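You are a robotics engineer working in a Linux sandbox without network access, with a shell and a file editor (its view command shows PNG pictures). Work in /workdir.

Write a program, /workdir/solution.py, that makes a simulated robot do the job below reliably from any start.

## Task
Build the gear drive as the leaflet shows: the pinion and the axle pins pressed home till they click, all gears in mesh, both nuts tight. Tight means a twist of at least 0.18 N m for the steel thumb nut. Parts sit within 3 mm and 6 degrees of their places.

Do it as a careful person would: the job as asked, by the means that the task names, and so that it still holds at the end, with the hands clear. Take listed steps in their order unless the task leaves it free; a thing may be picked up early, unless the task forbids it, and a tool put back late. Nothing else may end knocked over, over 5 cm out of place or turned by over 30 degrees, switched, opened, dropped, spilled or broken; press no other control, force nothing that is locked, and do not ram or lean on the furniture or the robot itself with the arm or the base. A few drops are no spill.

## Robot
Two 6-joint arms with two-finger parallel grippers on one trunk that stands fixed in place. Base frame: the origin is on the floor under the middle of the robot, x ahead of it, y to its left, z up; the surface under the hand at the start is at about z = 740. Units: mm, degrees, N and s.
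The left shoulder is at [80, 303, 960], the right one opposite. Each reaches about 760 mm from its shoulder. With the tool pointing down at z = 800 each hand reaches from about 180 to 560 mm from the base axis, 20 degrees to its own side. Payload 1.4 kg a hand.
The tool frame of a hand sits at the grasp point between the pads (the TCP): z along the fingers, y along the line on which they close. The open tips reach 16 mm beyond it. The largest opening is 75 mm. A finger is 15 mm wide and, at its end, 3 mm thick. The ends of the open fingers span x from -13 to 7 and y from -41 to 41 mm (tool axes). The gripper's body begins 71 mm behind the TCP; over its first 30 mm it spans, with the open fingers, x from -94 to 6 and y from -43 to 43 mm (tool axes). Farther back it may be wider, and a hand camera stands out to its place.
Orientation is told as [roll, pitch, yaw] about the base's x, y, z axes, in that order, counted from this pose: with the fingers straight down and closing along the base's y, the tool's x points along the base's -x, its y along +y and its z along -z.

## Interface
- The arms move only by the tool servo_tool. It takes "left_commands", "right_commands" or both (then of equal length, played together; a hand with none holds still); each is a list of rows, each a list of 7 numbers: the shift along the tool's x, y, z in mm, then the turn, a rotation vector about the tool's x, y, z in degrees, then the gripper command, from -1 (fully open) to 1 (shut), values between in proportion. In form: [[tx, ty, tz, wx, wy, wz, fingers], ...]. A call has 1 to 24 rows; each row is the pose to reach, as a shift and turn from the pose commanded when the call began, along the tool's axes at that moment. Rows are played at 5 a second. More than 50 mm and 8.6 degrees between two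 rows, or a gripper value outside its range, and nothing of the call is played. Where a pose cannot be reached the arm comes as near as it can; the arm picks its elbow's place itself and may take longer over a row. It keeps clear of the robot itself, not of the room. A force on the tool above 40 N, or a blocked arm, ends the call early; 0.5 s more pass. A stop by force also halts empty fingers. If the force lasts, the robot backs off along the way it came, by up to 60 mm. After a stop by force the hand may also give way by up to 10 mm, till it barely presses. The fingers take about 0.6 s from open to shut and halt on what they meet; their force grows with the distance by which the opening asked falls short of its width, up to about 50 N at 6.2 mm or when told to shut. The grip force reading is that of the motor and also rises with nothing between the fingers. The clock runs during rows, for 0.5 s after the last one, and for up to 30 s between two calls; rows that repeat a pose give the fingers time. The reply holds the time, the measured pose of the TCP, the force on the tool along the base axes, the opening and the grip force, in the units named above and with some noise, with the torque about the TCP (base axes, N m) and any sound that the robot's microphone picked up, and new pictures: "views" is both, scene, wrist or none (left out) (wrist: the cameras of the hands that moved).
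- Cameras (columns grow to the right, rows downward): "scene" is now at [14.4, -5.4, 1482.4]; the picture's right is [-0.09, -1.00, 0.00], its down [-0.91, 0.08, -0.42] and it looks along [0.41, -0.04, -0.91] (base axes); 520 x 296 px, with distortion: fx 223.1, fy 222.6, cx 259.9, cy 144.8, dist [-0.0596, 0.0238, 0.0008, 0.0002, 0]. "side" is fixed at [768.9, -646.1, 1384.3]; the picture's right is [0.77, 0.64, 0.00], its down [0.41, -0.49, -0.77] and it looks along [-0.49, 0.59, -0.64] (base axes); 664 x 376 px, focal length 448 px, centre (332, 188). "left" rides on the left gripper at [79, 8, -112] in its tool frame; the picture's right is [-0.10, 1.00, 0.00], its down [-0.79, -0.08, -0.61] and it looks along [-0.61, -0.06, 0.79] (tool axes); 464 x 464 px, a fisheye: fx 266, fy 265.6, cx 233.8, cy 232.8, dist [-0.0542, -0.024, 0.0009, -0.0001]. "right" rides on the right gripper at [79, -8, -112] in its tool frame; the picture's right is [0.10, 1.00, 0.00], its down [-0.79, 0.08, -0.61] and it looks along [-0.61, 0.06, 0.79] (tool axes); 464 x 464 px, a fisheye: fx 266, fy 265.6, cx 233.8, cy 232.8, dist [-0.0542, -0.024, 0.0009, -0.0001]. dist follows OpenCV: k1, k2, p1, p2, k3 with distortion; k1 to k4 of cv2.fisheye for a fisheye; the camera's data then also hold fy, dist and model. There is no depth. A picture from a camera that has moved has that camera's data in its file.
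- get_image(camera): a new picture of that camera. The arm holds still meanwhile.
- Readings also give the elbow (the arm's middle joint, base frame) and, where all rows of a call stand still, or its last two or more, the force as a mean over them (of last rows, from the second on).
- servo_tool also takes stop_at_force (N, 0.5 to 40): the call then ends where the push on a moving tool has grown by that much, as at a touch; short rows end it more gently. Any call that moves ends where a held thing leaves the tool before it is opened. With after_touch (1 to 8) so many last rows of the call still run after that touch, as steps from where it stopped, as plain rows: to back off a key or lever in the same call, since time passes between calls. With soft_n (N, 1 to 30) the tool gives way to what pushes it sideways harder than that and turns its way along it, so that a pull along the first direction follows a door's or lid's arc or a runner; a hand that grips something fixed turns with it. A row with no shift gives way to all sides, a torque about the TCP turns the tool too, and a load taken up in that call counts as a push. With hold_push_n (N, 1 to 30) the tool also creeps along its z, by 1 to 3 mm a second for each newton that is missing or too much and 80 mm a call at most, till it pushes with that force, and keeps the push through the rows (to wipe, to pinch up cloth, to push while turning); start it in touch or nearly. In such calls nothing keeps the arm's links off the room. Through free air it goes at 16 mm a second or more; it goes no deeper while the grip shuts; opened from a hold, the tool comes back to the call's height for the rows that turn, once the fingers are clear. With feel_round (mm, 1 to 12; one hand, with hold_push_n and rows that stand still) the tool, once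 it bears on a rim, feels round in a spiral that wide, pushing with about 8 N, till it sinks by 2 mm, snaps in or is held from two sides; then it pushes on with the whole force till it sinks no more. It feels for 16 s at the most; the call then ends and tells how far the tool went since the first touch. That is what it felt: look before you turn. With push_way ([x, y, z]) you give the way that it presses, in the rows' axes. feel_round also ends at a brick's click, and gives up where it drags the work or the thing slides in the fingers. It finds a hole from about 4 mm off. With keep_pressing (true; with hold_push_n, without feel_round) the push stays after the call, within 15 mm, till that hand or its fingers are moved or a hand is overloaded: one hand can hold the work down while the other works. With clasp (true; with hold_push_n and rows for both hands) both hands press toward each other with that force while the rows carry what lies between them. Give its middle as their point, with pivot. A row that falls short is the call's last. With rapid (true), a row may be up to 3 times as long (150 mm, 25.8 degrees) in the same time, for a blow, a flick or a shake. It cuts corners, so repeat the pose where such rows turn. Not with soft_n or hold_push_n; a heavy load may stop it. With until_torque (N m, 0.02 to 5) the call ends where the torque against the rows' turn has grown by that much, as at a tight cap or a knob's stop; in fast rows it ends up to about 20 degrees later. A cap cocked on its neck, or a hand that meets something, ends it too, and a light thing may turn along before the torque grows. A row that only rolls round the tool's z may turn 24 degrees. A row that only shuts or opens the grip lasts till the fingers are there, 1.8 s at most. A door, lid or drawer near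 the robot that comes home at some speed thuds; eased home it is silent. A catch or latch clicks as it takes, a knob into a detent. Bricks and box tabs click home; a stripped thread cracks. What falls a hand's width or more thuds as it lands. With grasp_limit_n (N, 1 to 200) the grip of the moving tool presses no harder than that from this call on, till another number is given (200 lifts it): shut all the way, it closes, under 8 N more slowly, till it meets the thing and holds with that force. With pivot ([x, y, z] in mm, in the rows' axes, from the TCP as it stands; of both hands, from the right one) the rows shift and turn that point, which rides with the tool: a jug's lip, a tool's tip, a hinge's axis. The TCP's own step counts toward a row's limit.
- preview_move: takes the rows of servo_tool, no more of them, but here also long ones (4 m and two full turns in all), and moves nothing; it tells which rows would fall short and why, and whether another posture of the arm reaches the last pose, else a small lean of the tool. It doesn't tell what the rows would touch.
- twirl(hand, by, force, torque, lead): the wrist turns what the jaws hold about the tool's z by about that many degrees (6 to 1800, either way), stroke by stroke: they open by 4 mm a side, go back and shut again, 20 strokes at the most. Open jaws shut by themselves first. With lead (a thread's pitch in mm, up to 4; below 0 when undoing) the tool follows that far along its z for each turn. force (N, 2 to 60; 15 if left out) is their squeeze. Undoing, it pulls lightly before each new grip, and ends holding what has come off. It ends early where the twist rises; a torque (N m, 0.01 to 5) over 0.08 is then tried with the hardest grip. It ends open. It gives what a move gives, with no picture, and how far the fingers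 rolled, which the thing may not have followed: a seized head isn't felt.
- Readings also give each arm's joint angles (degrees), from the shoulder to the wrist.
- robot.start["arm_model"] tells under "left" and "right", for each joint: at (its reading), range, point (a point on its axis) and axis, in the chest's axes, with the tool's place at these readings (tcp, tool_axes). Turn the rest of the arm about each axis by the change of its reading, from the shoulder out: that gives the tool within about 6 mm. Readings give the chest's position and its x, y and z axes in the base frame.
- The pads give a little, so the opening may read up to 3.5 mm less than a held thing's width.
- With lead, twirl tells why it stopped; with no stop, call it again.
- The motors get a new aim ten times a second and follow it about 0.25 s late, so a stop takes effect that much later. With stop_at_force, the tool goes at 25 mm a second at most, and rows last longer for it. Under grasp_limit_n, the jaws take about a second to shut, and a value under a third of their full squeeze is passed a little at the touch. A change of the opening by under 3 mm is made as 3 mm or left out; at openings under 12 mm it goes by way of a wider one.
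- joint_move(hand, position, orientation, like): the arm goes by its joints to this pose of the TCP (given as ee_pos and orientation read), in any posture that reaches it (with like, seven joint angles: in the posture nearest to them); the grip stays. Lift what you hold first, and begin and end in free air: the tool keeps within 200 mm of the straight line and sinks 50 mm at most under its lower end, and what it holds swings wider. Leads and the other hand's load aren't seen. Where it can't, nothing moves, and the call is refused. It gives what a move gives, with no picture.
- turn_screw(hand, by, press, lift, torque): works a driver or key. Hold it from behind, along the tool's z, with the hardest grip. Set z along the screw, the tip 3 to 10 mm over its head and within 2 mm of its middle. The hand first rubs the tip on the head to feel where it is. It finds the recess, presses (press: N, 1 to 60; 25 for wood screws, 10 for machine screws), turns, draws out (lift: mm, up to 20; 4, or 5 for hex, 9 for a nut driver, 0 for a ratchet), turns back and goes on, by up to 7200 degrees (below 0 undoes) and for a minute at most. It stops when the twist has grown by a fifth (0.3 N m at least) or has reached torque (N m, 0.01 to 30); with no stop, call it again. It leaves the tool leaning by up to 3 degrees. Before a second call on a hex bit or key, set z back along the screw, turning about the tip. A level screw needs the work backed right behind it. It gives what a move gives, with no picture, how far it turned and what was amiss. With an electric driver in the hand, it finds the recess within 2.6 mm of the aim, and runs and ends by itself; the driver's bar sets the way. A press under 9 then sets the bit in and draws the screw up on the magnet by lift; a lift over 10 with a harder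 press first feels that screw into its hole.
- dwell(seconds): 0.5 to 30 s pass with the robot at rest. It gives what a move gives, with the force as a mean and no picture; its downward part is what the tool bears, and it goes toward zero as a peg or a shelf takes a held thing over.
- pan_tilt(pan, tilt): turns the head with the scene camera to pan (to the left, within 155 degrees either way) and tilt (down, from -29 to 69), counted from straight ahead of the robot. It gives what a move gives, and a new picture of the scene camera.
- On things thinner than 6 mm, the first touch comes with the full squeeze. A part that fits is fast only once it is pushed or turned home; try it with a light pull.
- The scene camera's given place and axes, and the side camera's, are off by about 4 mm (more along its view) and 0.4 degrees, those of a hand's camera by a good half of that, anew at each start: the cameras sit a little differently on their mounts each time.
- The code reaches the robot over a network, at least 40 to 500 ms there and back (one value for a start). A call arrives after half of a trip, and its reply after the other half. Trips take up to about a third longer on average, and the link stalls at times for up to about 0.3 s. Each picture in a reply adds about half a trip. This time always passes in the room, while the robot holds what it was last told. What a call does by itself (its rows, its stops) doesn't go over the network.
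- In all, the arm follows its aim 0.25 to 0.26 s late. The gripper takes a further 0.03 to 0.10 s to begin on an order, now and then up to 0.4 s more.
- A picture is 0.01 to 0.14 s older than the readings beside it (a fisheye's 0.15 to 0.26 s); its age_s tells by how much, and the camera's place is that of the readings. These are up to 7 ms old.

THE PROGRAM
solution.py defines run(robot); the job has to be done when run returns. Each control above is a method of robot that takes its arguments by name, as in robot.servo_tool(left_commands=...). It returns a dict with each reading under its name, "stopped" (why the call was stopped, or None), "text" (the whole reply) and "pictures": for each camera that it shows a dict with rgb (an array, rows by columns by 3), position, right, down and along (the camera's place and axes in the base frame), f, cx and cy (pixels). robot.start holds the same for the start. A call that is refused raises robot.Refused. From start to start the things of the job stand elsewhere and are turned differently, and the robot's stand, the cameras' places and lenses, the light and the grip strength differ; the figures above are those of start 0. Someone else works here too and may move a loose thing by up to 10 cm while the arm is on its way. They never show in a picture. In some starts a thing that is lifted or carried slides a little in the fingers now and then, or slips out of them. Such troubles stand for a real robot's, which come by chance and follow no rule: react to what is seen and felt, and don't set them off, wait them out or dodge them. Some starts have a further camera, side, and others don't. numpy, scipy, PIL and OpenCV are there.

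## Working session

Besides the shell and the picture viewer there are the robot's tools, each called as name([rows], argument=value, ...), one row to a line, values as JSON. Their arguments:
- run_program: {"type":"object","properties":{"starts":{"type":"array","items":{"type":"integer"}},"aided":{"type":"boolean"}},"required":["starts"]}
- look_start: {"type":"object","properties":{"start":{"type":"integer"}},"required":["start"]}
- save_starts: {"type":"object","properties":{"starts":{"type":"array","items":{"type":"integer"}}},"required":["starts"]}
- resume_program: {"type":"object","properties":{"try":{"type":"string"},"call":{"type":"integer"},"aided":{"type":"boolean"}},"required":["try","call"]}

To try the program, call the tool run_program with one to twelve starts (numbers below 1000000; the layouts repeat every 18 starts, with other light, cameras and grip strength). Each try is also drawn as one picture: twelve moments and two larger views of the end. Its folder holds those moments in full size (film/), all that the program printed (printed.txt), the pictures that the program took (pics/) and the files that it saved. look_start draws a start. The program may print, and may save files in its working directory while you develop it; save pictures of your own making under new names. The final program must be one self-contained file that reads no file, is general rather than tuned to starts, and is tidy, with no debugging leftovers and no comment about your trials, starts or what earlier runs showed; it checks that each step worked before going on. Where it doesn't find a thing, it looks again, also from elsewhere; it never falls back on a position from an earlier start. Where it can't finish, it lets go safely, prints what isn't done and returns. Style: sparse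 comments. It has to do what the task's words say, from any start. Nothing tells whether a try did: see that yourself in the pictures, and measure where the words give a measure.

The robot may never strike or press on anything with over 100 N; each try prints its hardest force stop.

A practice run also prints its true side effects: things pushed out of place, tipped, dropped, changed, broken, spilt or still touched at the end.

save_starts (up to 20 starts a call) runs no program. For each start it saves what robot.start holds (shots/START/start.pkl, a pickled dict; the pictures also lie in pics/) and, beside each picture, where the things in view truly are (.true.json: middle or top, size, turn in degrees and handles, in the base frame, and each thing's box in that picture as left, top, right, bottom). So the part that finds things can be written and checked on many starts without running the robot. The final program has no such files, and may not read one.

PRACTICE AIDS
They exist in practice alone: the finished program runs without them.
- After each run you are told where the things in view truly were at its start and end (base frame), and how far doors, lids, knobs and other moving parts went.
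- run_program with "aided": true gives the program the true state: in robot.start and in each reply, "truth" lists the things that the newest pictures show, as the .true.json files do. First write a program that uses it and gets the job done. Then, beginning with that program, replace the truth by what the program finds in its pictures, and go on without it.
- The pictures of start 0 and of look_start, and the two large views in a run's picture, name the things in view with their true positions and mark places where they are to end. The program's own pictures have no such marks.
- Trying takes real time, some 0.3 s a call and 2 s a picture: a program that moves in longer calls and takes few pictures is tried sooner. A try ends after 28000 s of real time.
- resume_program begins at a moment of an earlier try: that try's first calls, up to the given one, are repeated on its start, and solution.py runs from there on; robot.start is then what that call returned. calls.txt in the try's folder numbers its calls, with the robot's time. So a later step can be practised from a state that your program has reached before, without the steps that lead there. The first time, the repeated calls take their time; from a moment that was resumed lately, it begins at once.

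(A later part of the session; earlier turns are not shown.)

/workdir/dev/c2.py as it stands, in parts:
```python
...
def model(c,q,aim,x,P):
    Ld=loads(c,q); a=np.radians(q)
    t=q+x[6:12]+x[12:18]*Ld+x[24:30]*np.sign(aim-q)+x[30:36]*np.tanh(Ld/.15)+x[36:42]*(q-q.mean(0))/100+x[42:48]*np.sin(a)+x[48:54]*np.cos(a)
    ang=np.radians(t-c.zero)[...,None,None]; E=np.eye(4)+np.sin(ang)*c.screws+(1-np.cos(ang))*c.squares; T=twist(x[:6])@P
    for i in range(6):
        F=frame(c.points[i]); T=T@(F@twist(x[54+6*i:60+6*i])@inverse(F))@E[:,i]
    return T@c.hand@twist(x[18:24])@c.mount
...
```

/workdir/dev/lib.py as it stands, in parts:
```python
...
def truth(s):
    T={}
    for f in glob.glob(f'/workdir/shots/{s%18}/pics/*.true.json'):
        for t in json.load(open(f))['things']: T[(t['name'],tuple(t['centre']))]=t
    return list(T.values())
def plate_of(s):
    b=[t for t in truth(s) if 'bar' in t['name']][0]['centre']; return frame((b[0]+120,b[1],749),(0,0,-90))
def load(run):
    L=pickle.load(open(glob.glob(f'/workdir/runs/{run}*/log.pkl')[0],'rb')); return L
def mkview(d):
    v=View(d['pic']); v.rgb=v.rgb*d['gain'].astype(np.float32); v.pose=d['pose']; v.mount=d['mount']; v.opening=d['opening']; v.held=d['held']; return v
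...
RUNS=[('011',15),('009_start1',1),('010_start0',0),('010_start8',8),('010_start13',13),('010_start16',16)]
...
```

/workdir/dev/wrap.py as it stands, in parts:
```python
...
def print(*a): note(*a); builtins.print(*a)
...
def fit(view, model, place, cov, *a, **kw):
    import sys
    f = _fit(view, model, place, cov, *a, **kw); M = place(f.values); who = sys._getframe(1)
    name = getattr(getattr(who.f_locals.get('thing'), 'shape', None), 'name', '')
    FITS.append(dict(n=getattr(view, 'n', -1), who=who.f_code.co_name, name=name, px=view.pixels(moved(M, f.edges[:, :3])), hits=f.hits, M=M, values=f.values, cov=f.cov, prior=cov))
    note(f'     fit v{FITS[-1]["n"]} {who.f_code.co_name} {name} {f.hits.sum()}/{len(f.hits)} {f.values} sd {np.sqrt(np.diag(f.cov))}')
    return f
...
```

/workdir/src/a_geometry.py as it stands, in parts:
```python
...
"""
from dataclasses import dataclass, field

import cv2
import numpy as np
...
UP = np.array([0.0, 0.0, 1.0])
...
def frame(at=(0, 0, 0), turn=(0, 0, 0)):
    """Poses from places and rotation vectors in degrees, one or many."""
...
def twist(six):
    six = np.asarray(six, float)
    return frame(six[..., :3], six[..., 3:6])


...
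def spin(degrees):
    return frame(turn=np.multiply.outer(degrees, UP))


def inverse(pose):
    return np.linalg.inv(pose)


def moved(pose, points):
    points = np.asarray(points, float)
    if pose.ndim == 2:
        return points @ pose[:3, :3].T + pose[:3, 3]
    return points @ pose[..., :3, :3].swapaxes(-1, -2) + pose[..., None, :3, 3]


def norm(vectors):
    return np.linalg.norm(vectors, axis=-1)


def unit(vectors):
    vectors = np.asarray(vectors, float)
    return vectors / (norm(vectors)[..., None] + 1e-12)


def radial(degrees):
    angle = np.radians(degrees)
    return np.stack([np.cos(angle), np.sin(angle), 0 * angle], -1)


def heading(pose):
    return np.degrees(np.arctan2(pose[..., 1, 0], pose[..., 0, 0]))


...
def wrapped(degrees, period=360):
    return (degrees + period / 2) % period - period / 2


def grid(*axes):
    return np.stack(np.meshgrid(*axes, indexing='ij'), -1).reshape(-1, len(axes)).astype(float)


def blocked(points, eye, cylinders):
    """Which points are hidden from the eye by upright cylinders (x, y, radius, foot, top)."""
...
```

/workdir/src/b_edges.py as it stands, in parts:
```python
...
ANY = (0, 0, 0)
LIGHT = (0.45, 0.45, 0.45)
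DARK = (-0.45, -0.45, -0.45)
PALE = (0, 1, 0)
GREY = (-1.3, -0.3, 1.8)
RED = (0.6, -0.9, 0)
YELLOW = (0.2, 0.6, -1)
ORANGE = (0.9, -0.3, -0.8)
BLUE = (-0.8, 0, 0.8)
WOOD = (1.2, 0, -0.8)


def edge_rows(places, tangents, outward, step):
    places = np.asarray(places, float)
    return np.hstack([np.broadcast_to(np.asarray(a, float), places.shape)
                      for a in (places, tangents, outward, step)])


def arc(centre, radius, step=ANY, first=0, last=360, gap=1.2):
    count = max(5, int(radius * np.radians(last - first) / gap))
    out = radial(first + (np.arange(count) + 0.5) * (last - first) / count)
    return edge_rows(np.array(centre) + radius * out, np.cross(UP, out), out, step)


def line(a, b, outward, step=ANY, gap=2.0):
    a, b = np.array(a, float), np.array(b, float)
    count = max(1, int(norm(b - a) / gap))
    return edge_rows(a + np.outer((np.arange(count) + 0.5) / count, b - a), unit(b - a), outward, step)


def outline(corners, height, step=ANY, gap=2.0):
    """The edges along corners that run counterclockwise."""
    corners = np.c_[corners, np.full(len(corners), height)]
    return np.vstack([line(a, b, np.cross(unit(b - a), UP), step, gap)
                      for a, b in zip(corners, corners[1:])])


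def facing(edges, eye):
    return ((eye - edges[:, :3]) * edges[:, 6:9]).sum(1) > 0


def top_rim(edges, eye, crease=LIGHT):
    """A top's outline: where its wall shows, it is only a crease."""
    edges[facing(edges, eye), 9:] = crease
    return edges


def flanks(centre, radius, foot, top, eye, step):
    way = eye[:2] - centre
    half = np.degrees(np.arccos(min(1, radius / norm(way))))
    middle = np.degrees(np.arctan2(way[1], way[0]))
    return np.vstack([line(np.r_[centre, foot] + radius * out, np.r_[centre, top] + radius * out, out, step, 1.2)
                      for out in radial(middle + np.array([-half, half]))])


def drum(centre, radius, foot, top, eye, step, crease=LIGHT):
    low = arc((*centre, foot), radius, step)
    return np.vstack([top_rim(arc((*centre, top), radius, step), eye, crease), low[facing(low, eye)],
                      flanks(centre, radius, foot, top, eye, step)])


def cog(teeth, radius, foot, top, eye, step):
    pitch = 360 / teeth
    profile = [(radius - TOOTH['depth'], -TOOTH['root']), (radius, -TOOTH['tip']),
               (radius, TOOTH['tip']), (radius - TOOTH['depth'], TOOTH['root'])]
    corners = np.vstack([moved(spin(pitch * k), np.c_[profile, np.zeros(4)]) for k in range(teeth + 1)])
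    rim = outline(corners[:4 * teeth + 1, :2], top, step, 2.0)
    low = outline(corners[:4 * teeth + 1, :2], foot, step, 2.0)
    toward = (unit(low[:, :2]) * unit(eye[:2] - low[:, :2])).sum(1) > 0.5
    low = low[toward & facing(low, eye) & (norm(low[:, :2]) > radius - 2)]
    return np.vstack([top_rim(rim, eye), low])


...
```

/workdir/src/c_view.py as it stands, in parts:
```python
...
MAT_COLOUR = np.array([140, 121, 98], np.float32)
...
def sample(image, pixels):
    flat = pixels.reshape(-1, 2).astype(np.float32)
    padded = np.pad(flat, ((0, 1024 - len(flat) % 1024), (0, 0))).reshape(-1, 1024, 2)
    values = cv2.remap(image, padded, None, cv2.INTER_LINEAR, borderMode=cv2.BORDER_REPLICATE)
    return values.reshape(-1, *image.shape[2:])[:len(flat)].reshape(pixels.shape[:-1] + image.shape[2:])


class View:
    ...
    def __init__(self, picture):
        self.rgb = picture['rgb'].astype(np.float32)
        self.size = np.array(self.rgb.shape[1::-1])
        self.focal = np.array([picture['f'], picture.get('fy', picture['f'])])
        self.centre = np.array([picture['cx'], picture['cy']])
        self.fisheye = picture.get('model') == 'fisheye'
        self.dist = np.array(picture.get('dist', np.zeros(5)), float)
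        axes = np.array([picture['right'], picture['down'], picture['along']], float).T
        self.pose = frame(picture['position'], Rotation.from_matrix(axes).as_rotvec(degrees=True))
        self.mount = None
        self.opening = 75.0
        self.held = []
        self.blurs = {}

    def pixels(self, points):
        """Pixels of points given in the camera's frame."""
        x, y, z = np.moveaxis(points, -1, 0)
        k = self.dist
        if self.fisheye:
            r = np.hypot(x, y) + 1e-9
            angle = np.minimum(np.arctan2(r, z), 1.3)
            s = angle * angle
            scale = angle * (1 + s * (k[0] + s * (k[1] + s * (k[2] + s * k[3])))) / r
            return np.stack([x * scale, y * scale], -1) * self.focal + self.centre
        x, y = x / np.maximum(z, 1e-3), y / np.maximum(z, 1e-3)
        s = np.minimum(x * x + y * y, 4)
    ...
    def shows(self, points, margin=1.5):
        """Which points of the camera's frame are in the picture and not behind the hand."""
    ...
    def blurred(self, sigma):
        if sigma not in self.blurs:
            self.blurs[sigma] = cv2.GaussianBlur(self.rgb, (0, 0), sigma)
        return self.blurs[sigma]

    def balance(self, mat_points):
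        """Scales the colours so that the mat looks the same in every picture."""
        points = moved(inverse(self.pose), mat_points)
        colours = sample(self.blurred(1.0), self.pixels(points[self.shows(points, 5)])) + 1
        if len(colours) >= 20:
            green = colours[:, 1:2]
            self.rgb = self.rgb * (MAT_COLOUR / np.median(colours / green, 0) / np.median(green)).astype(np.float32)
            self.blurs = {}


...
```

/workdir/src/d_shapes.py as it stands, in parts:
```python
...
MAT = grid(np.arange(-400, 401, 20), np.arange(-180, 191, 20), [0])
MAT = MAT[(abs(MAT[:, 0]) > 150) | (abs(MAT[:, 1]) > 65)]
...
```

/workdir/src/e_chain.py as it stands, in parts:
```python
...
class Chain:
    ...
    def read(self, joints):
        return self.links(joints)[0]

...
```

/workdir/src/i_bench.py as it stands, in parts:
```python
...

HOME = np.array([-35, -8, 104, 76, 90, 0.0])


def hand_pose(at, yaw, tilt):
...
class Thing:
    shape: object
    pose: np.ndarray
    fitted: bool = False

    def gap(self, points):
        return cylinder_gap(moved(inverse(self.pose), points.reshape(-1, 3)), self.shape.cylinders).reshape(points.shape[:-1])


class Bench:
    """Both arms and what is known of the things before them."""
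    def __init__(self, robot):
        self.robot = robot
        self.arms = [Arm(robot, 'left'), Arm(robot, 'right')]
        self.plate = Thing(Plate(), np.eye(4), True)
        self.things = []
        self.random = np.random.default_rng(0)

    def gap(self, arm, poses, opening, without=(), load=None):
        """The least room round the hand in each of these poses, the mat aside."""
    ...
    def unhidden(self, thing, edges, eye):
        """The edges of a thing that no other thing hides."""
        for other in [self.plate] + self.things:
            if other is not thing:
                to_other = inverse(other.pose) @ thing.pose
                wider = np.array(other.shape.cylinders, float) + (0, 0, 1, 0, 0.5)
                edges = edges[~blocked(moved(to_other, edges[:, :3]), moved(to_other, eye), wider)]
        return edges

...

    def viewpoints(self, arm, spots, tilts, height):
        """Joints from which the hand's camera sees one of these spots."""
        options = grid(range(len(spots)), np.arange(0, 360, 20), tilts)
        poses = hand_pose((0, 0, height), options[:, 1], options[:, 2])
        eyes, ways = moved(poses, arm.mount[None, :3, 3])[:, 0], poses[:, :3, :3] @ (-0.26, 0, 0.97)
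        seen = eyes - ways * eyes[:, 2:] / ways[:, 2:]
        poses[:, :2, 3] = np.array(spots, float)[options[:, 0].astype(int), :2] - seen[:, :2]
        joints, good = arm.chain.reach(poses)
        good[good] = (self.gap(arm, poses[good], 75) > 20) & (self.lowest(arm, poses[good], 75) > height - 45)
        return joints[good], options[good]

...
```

```bash
cd /workdir && cat > /tmp/a.py <<'E'
exec(open('/workdir/dev/lib.py').read())
S={}
pts={'red gear motor':(22,20),'yellow spacer':(5.5,12),'orange spacer':(5.5,20),'blue spacer':(5.5,28),'yellow gear':(18,6),'orange gear':(18,6),'blue gear':(19,6),'black sleeve':(6,59),'white pinion':(3,19),'steel thumb nut':(9,13),'axle pin':(8,13),'bridge bar':(8,18)}
for run,s in RUNS+[('012_start0',0),('012_start4',4),('012_start9',9)]:
    L=load(run); P=inverse(plate_of(s)); T=truth(s)
    for i,d in enumerate(L['views']):
        if '012' not in run and i not in (8,9,10,11,28,29,30,31): continue
        if '012' in run and (i%3 or 'target' not in d): continue
        v=mkview(d); im=np.log(v.blurred(.7)+8)-np.log(MAT_COLOUR+8)
        for t in T+[dict(name='mat')]:
            if t['name']=='mat': X=MAT
            elif t['name'] not in pts: continue
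            else:
                c=moved(P,t['centre']); r,z=pts[t['name']]
                if 'motor' in t['name']: c=c-11.5*radial(t['yaw']+90)
                X=np.r_[c[:2],z-1.6]+r*radial(np.arange(0,360,20))
            X=moved(inverse(v.pose),X); X=X[v.shows(X,4)]
            if len(X)<12: continue
            c=sample(im,v.pixels(X)); f=np.c_[c[:,0]-c[:,1],c[:,2]-c[:,1],c[:,1]]
            S.setdefault(t['name'],[]).extend(f[::7] if t['name']=='mat' else [np.median(f,0)])
for k,f in S.items(): f=np.array(f); print(f'{k:16s}',len(f),*[np.percentile(f[:,j],(3,50,97)) for j in range(3)])
E
python3 /tmp/a.py
```

```text
red gear motor   34 [0.1  0.28 0.69] [0.1  0.13 0.15] [-0.74 -0.06  0.15]
yellow gear      37 [-0.04  0.01  0.07] [-1.06 -0.92 -0.64] [-0.24  0.44  0.55]
orange gear      38 [0.22 0.41 0.49] [-0.72 -0.53 -0.22] [-0.58  0.    0.25]
steel thumb nut  69 [-0.14 -0.12 -0.08] [0.07 0.15 0.19] [-0.34  0.27  0.63]
mat              3526 [-0.13  0.    0.1 ] [-0.14 -0.    0.18] [-0.82 -0.01  0.25]
yellow spacer    35 [-0.08  0.    0.04] [-0.69 -0.46 -0.34] [-0.35  0.19  0.43]
orange spacer    24 [0.13 0.28 0.41] [-0.5  -0.27 -0.06] [-0.69 -0.08  0.23]
blue spacer      28 [-0.45 -0.36 -0.16] [0.31 0.56 0.62] [-0.83 -0.15  0.03]
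blue gear        42 [-0.65 -0.59 -0.38] [0.59 0.71 0.74] [-0.84 -0.22 -0.07]
black sleeve     53 [-0.13 -0.09  0.03] [-0.01  0.13  0.2 ] [-1.1  -0.52 -0.2 ]
bridge bar       32 [-0.16 -0.13 -0.09] [0.16 0.18 0.22] [-0.2   0.55  0.71]
white pinion     32 [-0.15 -0.12 -0.07] [0.09 0.16 0.21] [0.01 0.54 0.72]
axle pin         112 [0.02 0.1  0.14] [-0.21 -0.15 -0.03] [-0.54  0.02  0.21]
```

```bash
cd /workdir && python3 - <<'E'
p='src/b_edges.py'; s=open(p).read()
s=s[:s.index("def cog(")]+'''def cog(teeth, radius, foot, top, eye, step):
    """A toothed wheel; ten teeth have a tooth on the x axis, more have a gap there."""
    profile = [(radius - 3.6, -2.0, 0), (radius, -0.6, 0), (radius, 0.6, 0), (radius - 3.6, 2.0, 0)]
    corners = moved(spin((np.arange(teeth + 1) + 0.5 * (teeth > 10)) * 360 / teeth), profile).reshape(-1, 3)
    rim = outline(corners[:4 * teeth + 1, :2], top, step)
    low = rim - np.r_[(top - foot) * UP, np.zeros(9)]
    toward = (unit(low[:, :2]) * unit(eye[:2] - low[:, :2])).sum(1) > 0.5
    return np.vstack([top_rim(rim, eye), low[toward & facing(low, eye) & (norm(low[:, :2]) > radius - 1)]])
'''
s=s.replace('''    corners = np.c_[corners, np.full(len(corners), height)]
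    return np.vstack([line(a, b, np.cross(unit(b - a), UP), step, gap)
                      for a, b in zip(corners, corners[1:])])
''','''    corners = np.c_[corners, np.full(len(corners), height)]
    ways = np.diff(corners, axis=0)
    counts = np.maximum(norm(ways) // gap, 1).astype(int)
    side = np.repeat(np.arange(len(ways)), counts)
    shares = (np.arange(len(side)) - (np.cumsum(counts) - counts)[side] + 0.5) / counts[side]
    tangents = unit(ways)[side]
    return edge_rows(corners[side] + shares[:, None] * ways[side], tangents, np.cross(tangents, UP), step)
''')
s=s.replace("WOOD = (1.2, 0, -0.8)\n","WOOD = (1.2, 0, -0.8)\nTEAL = (-1.2, 0.4, 0.4)\n")
open(p,'w').write(s)

p='src/c_view.py'; s=open(p).read()
s=s.replace('''        self.blurs = {}

    def pixels''','''        self.blurs = {}

    @cached_property
    def clear(self):
        """A picture that is 1 wherever the hand hides nothing, for a fisheye."""
        bent = (grid(*(np.arange(1.5, size, 4) for size in self.size)) - self.centre) / self.focal
        angles = np.linspace(0, 1.2, 60)
        radii = (self.pixels(radial(90 - np.degrees(angles))[:, [0, 2, 1]]) - self.centre)[:, 0] / self.focal[0]
        angles = np.interp(norm(bent), radii, angles)[:, None]
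        seen = self.shows(300 * np.hstack([np.sin(angles) * unit(bent), np.cos(angles)]), 3)
        return cv2.resize(cv2.erode(np.float32(seen).reshape(self.size // 4).T, None), tuple(self.size))

    def pixels''')
s=s.replace('''    def balance(self''','''    def likeness(self, tint):
        """How well each pixel has this tint; a third number lets dark pixels count as well."""
        logs = np.log((self.blurred(0.7) + 8) / (MAT_COLOUR + 8))
        tints = logs[..., ::2] - logs[..., 1:2]
        tints /= np.maximum(1, 2 * norm(tints))[..., None]
        like = np.exp(-4 * (norm(tints - tint[:2]) / norm(tint[:2])) ** 2)
        if len(tint) > 2:
            like = np.maximum(0.7 * like * (logs[..., 1] < 0.2), np.clip((tint[2] - logs[..., 1]) / 0.4, 0, 1))
        return np.float32(like)

    def balance(self''')
open(p,'w').write(s)
p='src/a_geometry.py'; s=open(p).read()
s=s.replace("from dataclasses import dataclass, field\n","from dataclasses import dataclass\nfrom functools import cached_property\n")
open(p,'w').write(s)
E
cat > src/d_shapes.py <<'E'


# ---------------------------------------------------------------- the things

DECK = 11.6
SOCKET_TOP = 25.5
SOCKETS = (-0.28, -36.88, -73.48)
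RING = 50.25
RING_TOP = 19.7
SHAFT = -14.0
STUDS = (-114.05, 114.25)
STUD_TOP = 93.6
MAT = grid(np.arange(-400, 401, 20), np.arange(-180, 191, 20), [0])
MAT = MAT[(abs(MAT[:, 0]) > 150) | (abs(MAT[:, 1]) > 65)]

# Log of red and of blue over green, less that of the mat.
TINTS = {LIGHT: (-0.125, 0.17), GREY: (-0.125, 0.17), DARK: (-0.11, 0.15, -0.4), RED: (0.49, 0.11),
         YELLOW: (0, -0.5), ORANGE: (0.32, -0.36), BLUE: (-0.31, 0.39), WOOD: (0.11, -0.17)}


@dataclass
class Grip:
    """Where a part is held: the fingertips stay above floor and first open by spare beyond its width."""
    width: float
    floor: float
    spare: float = 10
    yaws: tuple = ()
    cost: float = 0


class Plate:
    name = 'base plate'
    cylinders = ([(x, 0, 8.8, DECK, SOCKET_TOP) for x in SOCKETS] + [(x, 0, 4, DECK, STUD_TOP) for x in STUDS])

    def edges(self, eye, coarse):
        rows = [arc((114.3, -28, DECK), 4.6, RED)]
        for s in (-1, 1):
            rows += [line((-118, 44.87 * s, DECK), (118, 44.87 * s, DECK), (0, s, 0), PALE, 3),
                     line((130 * s, -33, DECK), (130 * s, 33, DECK), (s, 0, 0), PALE, 3)]
        for k, corner in enumerate([(118, 33), (-118, 33), (-118, -33), (118, -33)]):
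            rows.append(arc((*corner, DECK), 12, PALE, 90 * k, 90 * k + 90, 2.5))
        rims = [arc((x, 0, SOCKET_TOP - 0.1), 8.8, GREY, gap=1.5) for x in SOCKETS]
        rims += [arc((RING, 0, RING_TOP), radius, GREY, 52, 308, 2) for radius in (30.73, 25.3)]
        rims[-1][:, 6:9] *= -1
        rims = np.vstack(rims)
        if coarse:
            rows.append(rims[~facing(rims, eye)])
        else:
            rows += [top_rim(rims, eye)] + [arc((x, 0, SOCKET_TOP - 0.1), 4.25, DARK, gap=1.5) for x in SOCKETS]
        edges = np.vstack(rows)
        return edges[~blocked(edges[:, :3], eye, self.cylinders)]


class Round:
    """A part that stands on its axis, as levels of (radius, foot, top, teeth).

    Its badge is a ring (inner radius, outer radius, height) that shows its colour from above.
    """
    keyed = False

    def __init__(self, name, step, bore, levels, badge, grip=None):
        self.name, self.step, self.bore, self.levels, self.badge = name, step, bore, levels, badge
        self.grips = [grip]
        self.height = levels[-1][2]
        self.teeth = levels[0][3]
        self.cylinders = [(0, 0, radius, foot, top) for radius, foot, top, _ in levels]
        self.solid = [(0, 0, radius - 3.7 * (teeth > 0), foot, top) for radius, foot, top, teeth in levels]

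    def edges(self, eye, coarse):
        rows = []
        for radius, foot, top, teeth in self.levels:
            if teeth and not coarse:
                rows.append(cog(teeth, radius, foot, top, eye, LIGHT if foot else self.step))
            elif not (teeth and foot):
                rows.append(drum((0, 0), radius - 1.8 * (teeth > 0), foot, top, eye, self.step))
        if self.bore:
            rows.append(arc((0, 0, self.height), self.bore, DARK, gap=0.8))
        edges = np.vstack(rows)
        edges = edges[~blocked(edges[:, :3], eye, self.solid)]
        before_itself = blocked(edges[:, :3], 2 * edges[:, :3] - eye, self.solid)
        edges[before_itself & (edges[:, 9:] == self.step).all(1), 9:] = ANY
        return edges[edges[:, 9:].any(1)] if coarse else edges

    def marks(self):
        """Points that tell its turn, each with the colour by which it stands out."""
        rows = [np.zeros((0, 6))]
        for radius, foot, top, teeth in self.levels:
            for k in range(2 * teeth):
                colour = LIGHT if foot else np.add(LIGHT, self.step) / 2
                sign = (-1) ** (k + (teeth > 10))
                rows.append(np.r_[(radius - 1.6) * radial(k * 180 / teeth) + top * UP, sign * np.array(colour)])
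        return np.vstack(rows)


class Nut(Round):
    """Its wall mirrors the room, so only its top shows."""

    def edges(self, eye, coarse):
        return np.vstack([arc((0, 0, self.height), self.levels[-1][0], GREY if coarse else ANY),
                          arc((0, 0, self.height), self.bore, ANY, gap=0.8)])


class Pin(Round):
    """A polished pin with a chamfered top, with or without the wooden holder in which it stands."""

    def edges(self, eye, coarse):
        radius, foot, top, _ = self.levels[-1]
        rows = [arc((0, 0, top), 2.85, GREY if coarse else ANY, gap=0.5)]
        if foot:
            holder = drum((0, 0), self.levels[0][0], 0, foot, eye, WOOD)
            rows += [holder[facing(holder, eye) <= (holder[:, 2] == foot)], arc((0, 0, foot), 4.3, -np.array(WOOD))]
        elif not coarse:
            rows.append(flanks((0, 0), radius, 2, top - 2, eye, ANY)[::2])
        edges = np.vstack(rows)
        return edges[(edges[:, 2] == top) | ~blocked(edges[:, :3], eye, self.solid)]


class Motor:
    """Its x axis points to the terminal block."""
    name, step, keyed, teeth, height, badge = 'motor', RED, True, 0, 36, (19, 25, 20.3)
    grips = [Grip(67.2, 10, 7.8, (0, 180))]
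    cylinders = [(0, 0, 24.5, 0, 20.3), (SHAFT, 0, 2.85, 20, 36), (0, 27.5, 6, 19.6, 20.5), (0, -27.5, 6, 19.6, 20.5)]
    cylinders += [(x, y, radius, 4, top) for x, radius, top in ((26, 7, 19.8), (34, 6.5, 19.2), (43, 4.5, 13))
                  for y in (-6, 6)]

    def edges(self, eye, coarse):
        rim = drum((0, 0), 24.57, 3, 20.3, eye, RED)
        side = abs(np.degrees(np.arctan2(rim[:, 1], rim[:, 0])))
        rows = [rim[(side > 36) & (abs(side - 90) > 22) & (rim[:, 2] > 3)], arc((0, 0, 20.7), 19.57, -np.array(RED)),
                line((40, -11.9, 19.26), (40, 11.9, 19.26), (1, 0, 0), LIGHT, 1.2)]
        for s in (-1, 1):
            rows += [line((24, 13.52 * s, 19.9), (30, 13.52 * s, 19.9), (0, s, 0), LIGHT, 1.2),
                     line((31, 11.9 * s, 19.26), (40, 11.9 * s, 19.26), (0, s, 0), LIGHT, 1.2),
                     outline(s * np.array([(8, 24), (4.3, 33.6), (-4.3, 33.6), (-8, 24)]), 20.6, ANY, 1.5)]
        if not coarse:
            rows += [arc((SHAFT, 0, 36), 2.85, LIGHT), arc((SHAFT, 0, 22.4), 5.27, TEAL)]
        edges = np.vstack(rows)
        return edges[~blocked(edges[:, :3], eye, self.cylinders[:2])]

    def marks(self):
        block = [(x, y, 19.5, *np.add(LIGHT, GREY)) for x in (28, 33, 38) for y in (-8, 0, 8)]
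        return np.array(block + [(SHAFT + x, y, 22.4, *TEAL) for x, y, _ in 4 * radial(np.arange(0, 360, 45))])


class Bar:
    """Its x axis points to the red dot."""
    name, step, keyed, teeth, height, rest = 'bridge bar', GREY, True, 0, 6, 12.2
    grips = [Grip(22.4, -4, 12, (0, 180))]
    cylinders = [(x, 0, 11.3, 0, 6) for x in np.linspace(-117, 117, 24)]

    def edges(self, eye, coarse):
        corners = [(128.3, -11.25), (128.3, 11.25), (-128.3, 11.25), (-128.3, -11.25), (128.3, -11.25)]
        rows = [outline(corners, 6, GREY if coarse else ANY, 2.5), arc((92.2, 0, 6), 4.7, RED)]
        return np.vstack(rows + [arc((x, 0, 6), 4.27, ANY) for x in STUDS + SOCKETS])


MOTOR = Motor()
BAR = Bar()
PINION = Round('pinion', LIGHT, 0, [(11.5, 0, 10.8, 10), (6.9, 10.8, 19, 0)], (0, 9, 14), Grip(13.8, 11.8, 7))
PIN = Pin('axle pin', GREY, 0, [(4, 0, 69, 0)], (0, 3, 69), Grip(8, 46))
STOOD_PIN = Pin('axle pin', WOOD, 0, [(11.17, 0, 13, 0), (4, 13, 69, 0)], (5, 11, 13), Grip(8, 46))
HOLDER = Round('pin holder', WOOD, 4.3, [(11.17, 0, 13, 0)], (5, 11, 13))
SPACERS = [Round(f'{colour} spacer', step, 4.27, [(6.95, 0, height, 0)], (0, 7, height - 3),
                 Grip(13.9, max(2.5, height - 18)))
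           for colour, step, height in (('yellow', YELLOW, 12), ('orange', ORANGE, 20), ('blue', BLUE, 28))]
GEARS = [Round(f'{colour} gear', step, 4, [(27.4, 0, 5.8, 26), (11.2, 5.8, 15, 10), (6.9, 15, height, 0)],
               (8, 26, 6), Grip(13.8, floor, 7))
         for colour, step, height, floor in (('yellow', YELLOW, 32, 17.5), ('orange', ORANGE, 24, 15.8))]
GEARS.append(Round('blue gear', BLUE, 3.95, [(27.25, 0, 6, 26), (15.72, 15.3, 16, 0)], (8, 26, 6), Grip(31.4, 7.2)))
SLEEVE = Round('sleeve', DARK, 4.55, [(7.7, 0, 59, 0)], (0, 7.7, 52), Grip(15.4, 35))
NUT = Nut('thumb nut', GREY, 4.1, [(8, 0, 4.6, 0), (13.66, 4.6, 13, 0)], (5, 13.5, 13), Grip(27, 3))
KIT = {MOTOR: 1, BAR: 1, **dict.fromkeys(GEARS + SPACERS, 1), NUT: 2, PINION: 1, STOOD_PIN: 3, SLEEVE: 2}
E
cat >> src/h_find.py <<'E'


CELL = 2.0
CELLS = np.arange(-470, 471, CELL), np.arange(-240, 241, CELL)


def from_above(views, tint, height):
    """A map of how well the pictures show this tint at this height, and of where they show anything."""
    total = weight = np.float32(1e-12)
    for view in views:
        points = np.float32(moved(inverse(view.pose), grid(*CELLS, [height])))
        pixels = np.clip(view.pixels(points), 0, view.size - 1)
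        nearness = sample(view.clear, pixels) * (100 / norm(points)) ** 4
        total, weight = total + nearness * sample(view.likeness(tint), pixels), weight + nearness
    seen = weight > 1e-4
    return [np.float32(image).reshape(len(CELLS[0]), -1) for image in (seen * total / weight, seen)]


def contrast(like, seen, inside, outside):
    """The mean likeness under one mask less that under another, at every place."""
    means = []
    for mask in (inside, outside):
        sums = [cv2.filter2D(image, -1, np.float32(mask / mask.sum())) for image in (like, seen)]
        means.append(sums[0] / np.maximum(sums[1], 0.75))
    return means[0] - means[1]


def candidates(shape, views):
    """Poses on the mat at which the colours suggest this shape, each with its score."""
    reach = 70 if shape is BAR else int(shape.badge[1] / CELL) + 5
    cells = CELL * grid(*2 * [np.arange(-reach, reach + 1)], [0]).reshape(2 * reach + 1, -1, 3)
    if shape is BAR:
        maps, yaws = from_above(views, TINTS[shape.step], BAR.rest + BAR.height), np.arange(0, 180, 4)
        beyond = [(abs(moved(spin(-yaw), cells)) - (128, 11, 99)).max(-1) for yaw in yaws]
        scores = np.array([contrast(*maps, out < 0, (out > 2) & (out < 10)) for out in beyond])
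    else:
        inner, outer, height = shape.badge
        maps, yaws, radii = from_above(views, TINTS[shape.step], height), [0], norm(cells)
        scores = contrast(*maps, (radii >= inner) & (radii <= outer), abs(radii - outer - 6) <= 2.5)[None]
    best = scores.max(0)
    peaks = np.argwhere((best == cv2.dilate(best, np.ones((9, 9)))) & (best > 0.15))
    found = [(best[i, j], frame((CELLS[0][i], CELLS[1][j], BAR.rest * (shape is BAR)), yaws[scores[:, i, j].argmax()] * UP))
             for i, j in peaks]
    return sorted(found, key=lambda pair: -pair[0])


def best_turn(view, shape, pose, turns):
    """The turn about its axis at which the part's marks stand out most; pose is in the camera's frame."""
    marks = shape.marks()
    points = moved(pose @ spin(turns), marks[:, :3])
    eye = inverse(pose)[:3, 3]
    local = moved(spin(turns), marks[:, :3]).reshape(-1, 3)
    seen = sample(view.clear, view.pixels(points)) * ~blocked(local, eye, shape.cylinders[-1:]).reshape(len(turns), -1)
    colours = np.log(sample(view.blurred(0.7), view.pixels(points)) + 8)
    score = 0
    for level in np.unique(marks[:, 2]) if shape.teeth else [marks[:, 2]]:
        weight = (seen * (marks[:, 2] == level))[..., None]
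        mean = (weight * colours).sum((0, 1)) / (weight.sum() + 1e-6)
        score = score + (weight * (colours - mean) * marks[:, 3:]).sum((1, 2))
    return turns[np.argmax(score)]
E
cat > /tmp/a.py <<'E'
exec(open('/workdir/dev/lib.py').read())
NAMES={'motor':'red gear motor','pinion':'white pinion','sleeve':'black sleeve','thumb nut':'steel thumb nut'}
def true_poses(s,shape):
    P=inverse(plate_of(s)); out=[]
    for t in truth(s):
        if t['name']==NAMES.get(shape.name,shape.name):
            c=moved(P,t['centre']); p=frame((c[0],c[1],BAR.rest*(shape is BAR)),(0,0,t['yaw']+90)); out.append(p@frame((-11.5,0,0)) if shape is MOTOR else p)
    return out
def old(d): v=mkview(d); v.pose=frame((0,0,1.6))@v.pose; return v
E
cat /tmp/a.py | tail -n +2 >> dev/lib.py; cat >> /tmp/a.py <<'E'
for run,s in RUNS:
    L=load(run); V=[old(L['views'][i]) for i in (8,9,10,11,28,29,30,31)]; t0=time.time(); line=''
    for shape in KIT:
        T=true_poses(s,shape); C=[c for c in candidates(shape,V) if not(abs(c[1][0,3])<135 and abs(c[1][1,3])<50)]
        tr=[max([c[0] for c in C if norm(c[1][:2,3]-t[:2,3])<6] or [0]) for t in T]; fa=max([c[0] for c in C if min(norm(c[1][:2,3]-t[:2,3]) for t in T)>=6] or [0])
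        line+=f' {shape.name[:2]}{shape.name.split()[-1][:3]} {min(tr):.2f}/{fa:.2f}'
    print(s,line,round(time.time()-t0,1))
E
python3 /tmp/a.py
```

```text
15  momot 0.16/0.33 brbar 0.00/0.24 yegea 0.00/0.70 orgea 0.85/0.00 blgea 0.00/0.25 yespa 0.00/0.62 orspa 0.00/0.55 blspa 0.00/0.71 thnut 0.00/0.55 pipin 0.00/0.59 axpin 0.00/0.41 slsle 0.00/0.85 4.2
1  momot 0.29/0.16 brbar 0.74/0.65 yegea 0.90/0.17 orgea 0.84/0.00 blgea 0.89/0.00 yespa 0.80/0.40 orspa 0.58/0.36 blspa 0.84/0.34 thnut 0.81/0.59 pipin 0.70/0.60 axpin 0.59/0.42 slsle 0.48/0.59 4.1
0  momot 0.41/0.00 brbar 0.84/0.60 yegea 0.87/0.00 orgea 0.87/0.19 blgea 0.89/0.00 yespa 0.81/0.38 orspa 0.68/0.39 blspa 0.84/0.31 thnut 0.89/0.65 pipin 0.73/0.62 axpin 0.61/0.40 slsle 0.62/0.66 4.2
8  momot 0.34/0.18 brbar 0.82/0.42 yegea 0.79/0.15 orgea 0.87/0.00 blgea 0.86/0.23 yespa 0.85/0.36 orspa 0.59/0.34 blspa 0.71/0.36 thnut 0.83/0.67 pipin 0.65/0.53 axpin 0.72/0.45 slsle 0.50/0.69 3.9
13  momot 0.48/0.00 brbar 0.81/0.59 yegea 0.85/0.00 orgea 0.84/0.18 blgea 0.90/0.00 yespa 0.84/0.37 orspa 0.74/0.34 blspa 0.77/0.36 thnut 0.82/0.61 pipin 0.78/0.64 axpin 0.52/0.39 slsle 0.67/0.55 4.3
16  momot 0.48/0.15 brbar 0.78/0.33 yegea 0.90/0.21 orgea 0.80/0.00 blgea 0.85/0.00 yespa 0.80/0.39 orspa 0.81/0.38 blspa 0.85/0.37 thnut 0.78/0.63 pipin 0.72/0.58 axpin 0.71/0.41 slsle 0.48/0.59 4.1
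```

```bash
cd /workdir && python3 - <<'E'
p='src/d_shapes.py'; s=open(p).read()
s=s.replace("RED: (0.49, 0.11)","RED: (0.42, 0.12)")
s=s.replace('''        return np.vstack(rows + [arc((x, 0, 6), 4.27, ANY) for x in STUDS + SOCKETS])
''','''        return np.vstack(rows + [arc((x, 0, 6), 4.27, ANY) for x in STUDS + SOCKETS])

    def marks(self):
        return np.array([(92.2 + x, y, 6, *RED) for x, y, _ in 2.5 * radial(np.arange(0, 360, 45))])
''')
s=s.replace('''    grips = [Grip(22.4''','''    turns = np.array([0, 180])
    grips = [Grip(22.4''').replace('''    grips = [Grip(67.2''','''    turns = np.arange(0, 360, 3)
    grips = [Grip(67.2''').replace('''    keyed = False
''','''    keyed = False
    turns = np.arange(-90, 90, 0.5)
''')
open(p,'w').write(s)

p='src/h_find.py'; s=open(p).read()
s=s.replace('''def best_turn(view, shape, pose, turns):
    """The turn about its axis at which the part's marks stand out most; pose is in the camera's frame."""
    marks = shape.marks()
''','''def best_turn(view, shape, pose):
    """The turn about its axis at which the part's marks stand out most; pose is in the camera's frame."""
    marks, turns = shape.marks(), shape.turns
''')
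s=s.replace('''    eye = inverse(pose)[:3, 3]
    local = moved(spin(turns), marks[:, :3]).reshape(-1, 3)
    seen = sample(view.clear, view.pixels(points)) * ~blocked(local, eye, shape.cylinders[-1:]).reshape(len(turns), -1)
''','''    seen = sample(view.clear, view.pixels(points))
    if shape.teeth:
        local = moved(spin(turns), marks[:, :3]).reshape(-1, 3)
        seen *= ~blocked(local, inverse(pose)[:3, 3], shape.solid).reshape(seen.shape)
''')
s+='''

def measure(view, shape, model, pose, spread, pivot=np.eye(4), fresh=False):
    """Fits a part that is expected at pose in the camera's frame, give or take spread about its pivot."""
    def place(values):
        return pose @ pivot @ twist(values) @ inverse(pivot)

    cov = np.diag(spread) ** 2
    start = None
    if shape.teeth:
        start = fit(view, lambda eye, coarse: model(eye, True), place, cov).values
    turn = spin(best_turn(view, shape, pose if start is None else place(start)) if shape.teeth or fresh and shape.keyed else 0)
    found = fit(view, model, lambda values: place(values) @ turn, cov, start, 2.5 if shape.teeth else None)
    return place(found.values) @ turn, found
'''
open(p,'w').write(s)

p='src/i_bench.py'; s=open(p).read()
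s=s.replace('''    fitted: bool = False

''','''    fixed: bool = False
    lost: bool = False

''')
s=s.replace('''    def viewpoints(''','''    def showing(self, view, thing):
        """The share of a thing's edges that a picture can show."""
        pose = inverse(view.pose) @ thing.pose
        edges = thing.shape.edges(inverse(pose)[:3, 3], True)
        free = self.unhidden(thing, edges, inverse(pose)[:3, 3])
        return view.shows(moved(pose, free[:, :3])).sum() / len(edges)

    def sight(self, view, thing, spread, fresh=False):
        """Where the picture shows a standing thing, and how well it fits there."""
        pose, found = measure(view, thing.shape,
                              lambda eye, coarse: self.unhidden(thing, thing.shape.edges(eye, coarse), eye),
                              inverse(view.pose) @ thing.pose, spread, fresh=fresh)
        return view.pose @ pose, found

    def confirm(self, views, thing, fresh=False):
        """Checks a loose thing in its best picture and corrects its pose. Gives the share of edges found."""
        ranks = [(self.showing(view, thing), norm(view.pose[:3, 3] - thing.pose[:3, 3]), view) for view in views]
        showing, distance, view = max(ranks, key=lambda rank: rank[0] ** 2 / rank[1])
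        if showing < 0.55 or distance > 480:
            return None
        pose, found = self.sight(view, thing, (3, 3, 0.7, 0.2, 0.2, 3), fresh)
        if found.share > SURE:
            thing.pose = frame((*pose[:2, 3], thing.pose[2, 3]), heading(pose) * UP)
        return found.share

    def update(self, views, near=np.inf):
        """Checks the loose things in these pictures, and searches them for what is missing."""
        for thing in self.things:
            if not thing.fixed and min(norm(view.pose[:3, 3] - thing.pose[:3, 3]) for view in views) < near:
                share = self.confirm(views, thing)
                thing.lost = thing.lost if share is None else share < SURE
        for shape, count in self.wanted.items():
            missing = count - len(self.loose(shape))
            if missing <= 0:
                continue
            finds = []
            for score, pose in [pair for pair in candidates(shape, views) if self.vacant(pair[1][:3, 3])][:missing + 3]:
                thing = Thing(shape, pose)
                share = self.confirm(views, thing, fresh=True) or 0
                if share > SURE and score * share > 0.22:
                    finds.append((score * share, thing))
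            for _, thing in sorted(finds, key=lambda pair: -pair[0]):
                if len(self.loose(shape)) < count and self.vacant(thing.pose[:3, 3]):
                    lost = [other for other in self.things if other.shape is shape and other.lost]
                    if lost:
                        self.things.remove(min(lost, key=lambda other: norm(other.pose[:3, 3] - thing.pose[:3, 3])))
                    self.things.append(thing)

    def loose(self, shape):
        return [thing for thing in self.things if thing.shape is shape and not (thing.fixed or thing.lost)]

    def vacant(self, place):
        column = np.array([(*place[:2], z) for z in (3, 14)])
        return ((abs(place[0]) > 133 or abs(place[1]) > 48)
                and all(thing.lost or thing.gap(column).min() > 3 for thing in self.things))

    def viewpoints(''')
s=s.replace("        self.things = []\n","        self.things = []\n        self.wanted = dict(KIT)\n")
s=s.replace("HOME = np.array([-35, -8, 104, 76, 90, 0.0])\n","HOME = np.array([-35, -8, 104, 76, 90, 0.0])\nSURE = 0.5\n")
s=s.replace('''            if other is not thing:
                to_other''','''            if other is not thing and not other.lost:
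                to_other''')
open(p,'w').write(s)
E
cat >> dev/lib.py <<'E'
def bench():
    b=Bench.__new__(Bench); b.plate=Thing(Plate(),np.eye(4),True); b.things=[]; b.wanted=dict(KIT); b.random=np.random.default_rng(0); return b
E
cat > /tmp/a.py <<'E'
exec(open('/workdir/dev/lib.py').read())
_c=Bench.confirm; R={}
def conf(b,views,thing,fresh=False):
    r=_c(b,views,thing,fresh); T=true_poses(s,thing.shape); t=min(T,key=lambda t:norm(t[:2,3]-thing.pose[:2,3])); e=norm(t[:2,3]-thing.pose[:2,3])
    if r is not None: R.setdefault(thing.shape.name,[]).append((e<8,r,e,wrapped(heading(thing.pose)-heading(t),360 if thing.shape.keyed else 360/thing.shape.teeth if thing.shape in(PINION,GEARS[2]) else 180 if thing.shape.teeth else 1e-6)))
    return r
Bench.confirm=conf
def show():
    for k,v in R.items():
        v=np.array(v,float); t=v[v[:,0]>0]; print(f'{k:14s} true n={len(t)} share',np.percentile(t[:,1],(0,10,50)),'err',np.percentile(t[:,2],(50,100)),'yaw',np.percentile(abs(t[:,3]),(50,90,100)),'false',np.sort(v[v[:,0]==0,1])[::-1][:4])
    R.clear()
for run,s in RUNS[1:]:
    L=load(run); V=[old(L['views'][i]) for i in (8,9,10,11,28,29,30,31)]; t0=time.time(); b=bench(); b.update(V)
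    print(s,len(b.things),[t.shape.name for t in b.things if min(norm(p[:2,3]-t.pose[:2,3]) for p in true_poses(s,t.shape))>5],round(time.time()-t0,1))
show()
for s in(0,4,9):
    L=load(f'012_start{s}'); b=bench()
    for d in [d for d in L['views'] if 'target' in d][::2]:
        b.things=[Thing(sh,p) for sh in KIT for p in true_poses(s,sh)]; v=old(d)
        for t in b.things:
            if norm(v.pose[:3,3]-t.pose[:3,3])<260:
                b.confirm([v],t); g=Thing(t.shape,frame(30*radial(b.random.uniform(0,360)))@t.pose); t.lost=True
                if b.vacant(g.pose[:3,3]) and t.shape not in GEARS+[MOTOR,BAR]: b.confirm([v],g)
                t.lost=False
show()
E
time python3 /tmp/a.py
```

```text
1 15 [] 6.4
0 16 [] 6.0
8 14 [] 6.2
13 16 [] 5.9
16 13 [] 6.0
motor          true n=5 share [0.72 0.74 0.87] err [1.36 1.6 ] yaw [0.18 0.76 0.87] false [0.05]
bridge bar     true n=5 share [0.95 0.97 1.  ] err [0.4  0.68] yaw [0.04 0.08 0.08] false [0.62 0.56 0.54 0.54]
yellow gear    true n=5 share [0.54 0.57 0.63] err [0.66 0.76] yaw [69.02 69.47 69.69] false [0.39 0.17 0.14 0.11]
orange gear    true n=5 share [0.5  0.56 0.66] err [1.8  2.24] yaw [ 0.46 47.11 69.19] false [0.2  0.17]
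blue gear      true n=5 share [0.69 0.7  0.74] err [0.71 2.31] yaw [0.22 0.39 0.42] false [0.19 0.15]
yellow spacer  true n=5 share [0.58 0.59 0.86] err [0.91 1.71] yaw [0. 0. 0.] false [0.41]
orange spacer  true n=5 share [0.79 0.82 0.91] err [0.69 1.15] yaw [0. 0. 0.] false [0.49 0.42 0.35 0.32]
blue spacer    true n=5 share [0.84 0.85 0.88] err [0.75 1.6 ] yaw [0. 0. 0.] false [0.36 0.35 0.32 0.27]
thumb nut      true n=10 share [0.99 1.   1.  ] err [0.98 2.16] yaw [0. 0. 0.] false [0.45 0.43 0.43 0.36]
pinion         true n=5 share [0.65 0.65 0.65] err [0.83 1.57] yaw [1.   2.05 2.72] false [0.56 0.41 0.34 0.32]
axle pin       true n=15 share [0.72 0.82 0.87] err [0.73 1.34] yaw [0. 0. 0.] false [0.35 0.31 0.29 0.27]
sleeve         true n=5 share [0.78 0.79 0.82] err [0.78 1.42] yaw [0. 0. 0.] false [0.44 0.38 0.28 0.27]
yellow gear    true n=8 share [0.63 0.72 0.82] err [0.59 1.44] yaw [ 0.44 68.9  69.45] false []
sleeve         true n=23 share [0.35 0.51 0.89] err [0.6  1.79] yaw [0. 0. 0.] false [0.25 0.25 0.24 0.21]
blue gear      true n=13 share [0.79 0.83 0.91] err [0.46 1.16] yaw [0.16 0.23 0.3 ] false []
orange spacer  true n=9 share [0.9  0.9  0.99] err [0.32 1.46] yaw [0. 0. 0.] false [0.15 0.15 0.07 0.06]
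orange gear    true n=13 share [0.65 0.67 0.74] err [0.76 1.37] yaw [ 0.35 63.67 69.35] false []
yellow spacer  true n=10 share [0.87 0.88 0.89] err [0.9  1.37] yaw [0. 0. 0.] false [0.05 0.05 0.02 0.01]
bridge bar     true n=8 share [0.97 0.99 1.  ] err [0.2  0.61] yaw [0.09 0.2  0.25] false []
blue spacer    true n=11 share [0.9  0.91 0.93] err [0.81 1.38] yaw [0. 0. 0.] false [0.08 0.07 0.07 0.06]
pinion         true n=10 share [0.3  0.71 0.8 ] err [0.6  1.92] yaw [0.24 0.86 0.93] false [0.17 0.11 0.1  0.1 ]
motor          true n=6 share [0.9 0.9 0.9] err [1.01 4.34] yaw [0.13 0.15 0.15] false []
axle pin       true n=30 share [0.5  0.68 0.78] err [0.53 3.64] yaw [0. 0. 0.] false [0.33 0.27 0.23 0.23]
thumb nut      true n=15 share [0.64 0.82 0.95] err [0.73 1.63] yaw [0. 0. 0.] false [0.3  0.21 0.15 0.11]
real	0m46.325s
user	1m1.970s
sys	0m0.733s
```

```bash
cd /workdir && python3 - <<'E'
p='src/h_find.py'; s=open(p).read()
s=s.replace('''        inner, outer, height = shape.badge
        maps, yaws, radii = from_above(views, TINTS[shape.step], height), [0], norm(cells)
        scores = contrast(*maps, (radii >= inner) & (radii <= outer), abs(radii - outer - 6) <= 2.5)[None]
''','''        inner, outer, *heights = shape.badge
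        yaws, radii = [0], norm(cells)
        masks = (radii >= inner) & (radii <= outer), abs(radii - outer - 6) <= 2.5
        scores = np.mean([[contrast(*from_above(views, TINTS[shape.step], z), *masks)] for z in heights], 0)
''')
open(p,'w').write(s)
p='src/d_shapes.py'; s=open(p).read()
s=s.replace("(0, 7.7, 52), Grip","(0, 7.7, 3, 30, 57), Grip").replace("(inner radius, outer radius, height) that shows","(inner radius, outer radius, heights) that shows")
open(p,'w').write(s)
E
cat > /tmp/b.py <<'E'
exec(open('/workdir/dev/lib.py').read())
for run,s in RUNS[1:]:
    L=load(run); V=[old(L['views'][i]) for i in (8,9,10,11,28,29,30,31)]; b=bench(); b.update(V)
    for shape in KIT:
        for t in true_poses(s,shape):
            if not any(norm(t[:2,3]-x.pose[:2,3])<5 for x in b.loose(shape)):
                th=Thing(shape,t); print(s,shape.name,t[:2,3],[round(b.showing(v,th),2) for v in V],b.confirm(V,th),[(round(float(c[0]),2),c[1][:2,3].tolist()) for c in candidates(shape,V) if b.vacant(c[1][:3,3])][:6])
E
time python3 /tmp/b.py
```

```text
16 orange gear [-279.  204.] [np.float64(1.0), np.float64(1.0), np.float64(1.0), np.float64(1.0), np.float64(0.0), np.float64(0.29), np.float64(0.0), np.float64(1.0)] 0.5084745762711864 [(0.8, [-278.0, 202.0])]
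real	0m35.250s
user	0m54.213s
sys	0m0.551s
```

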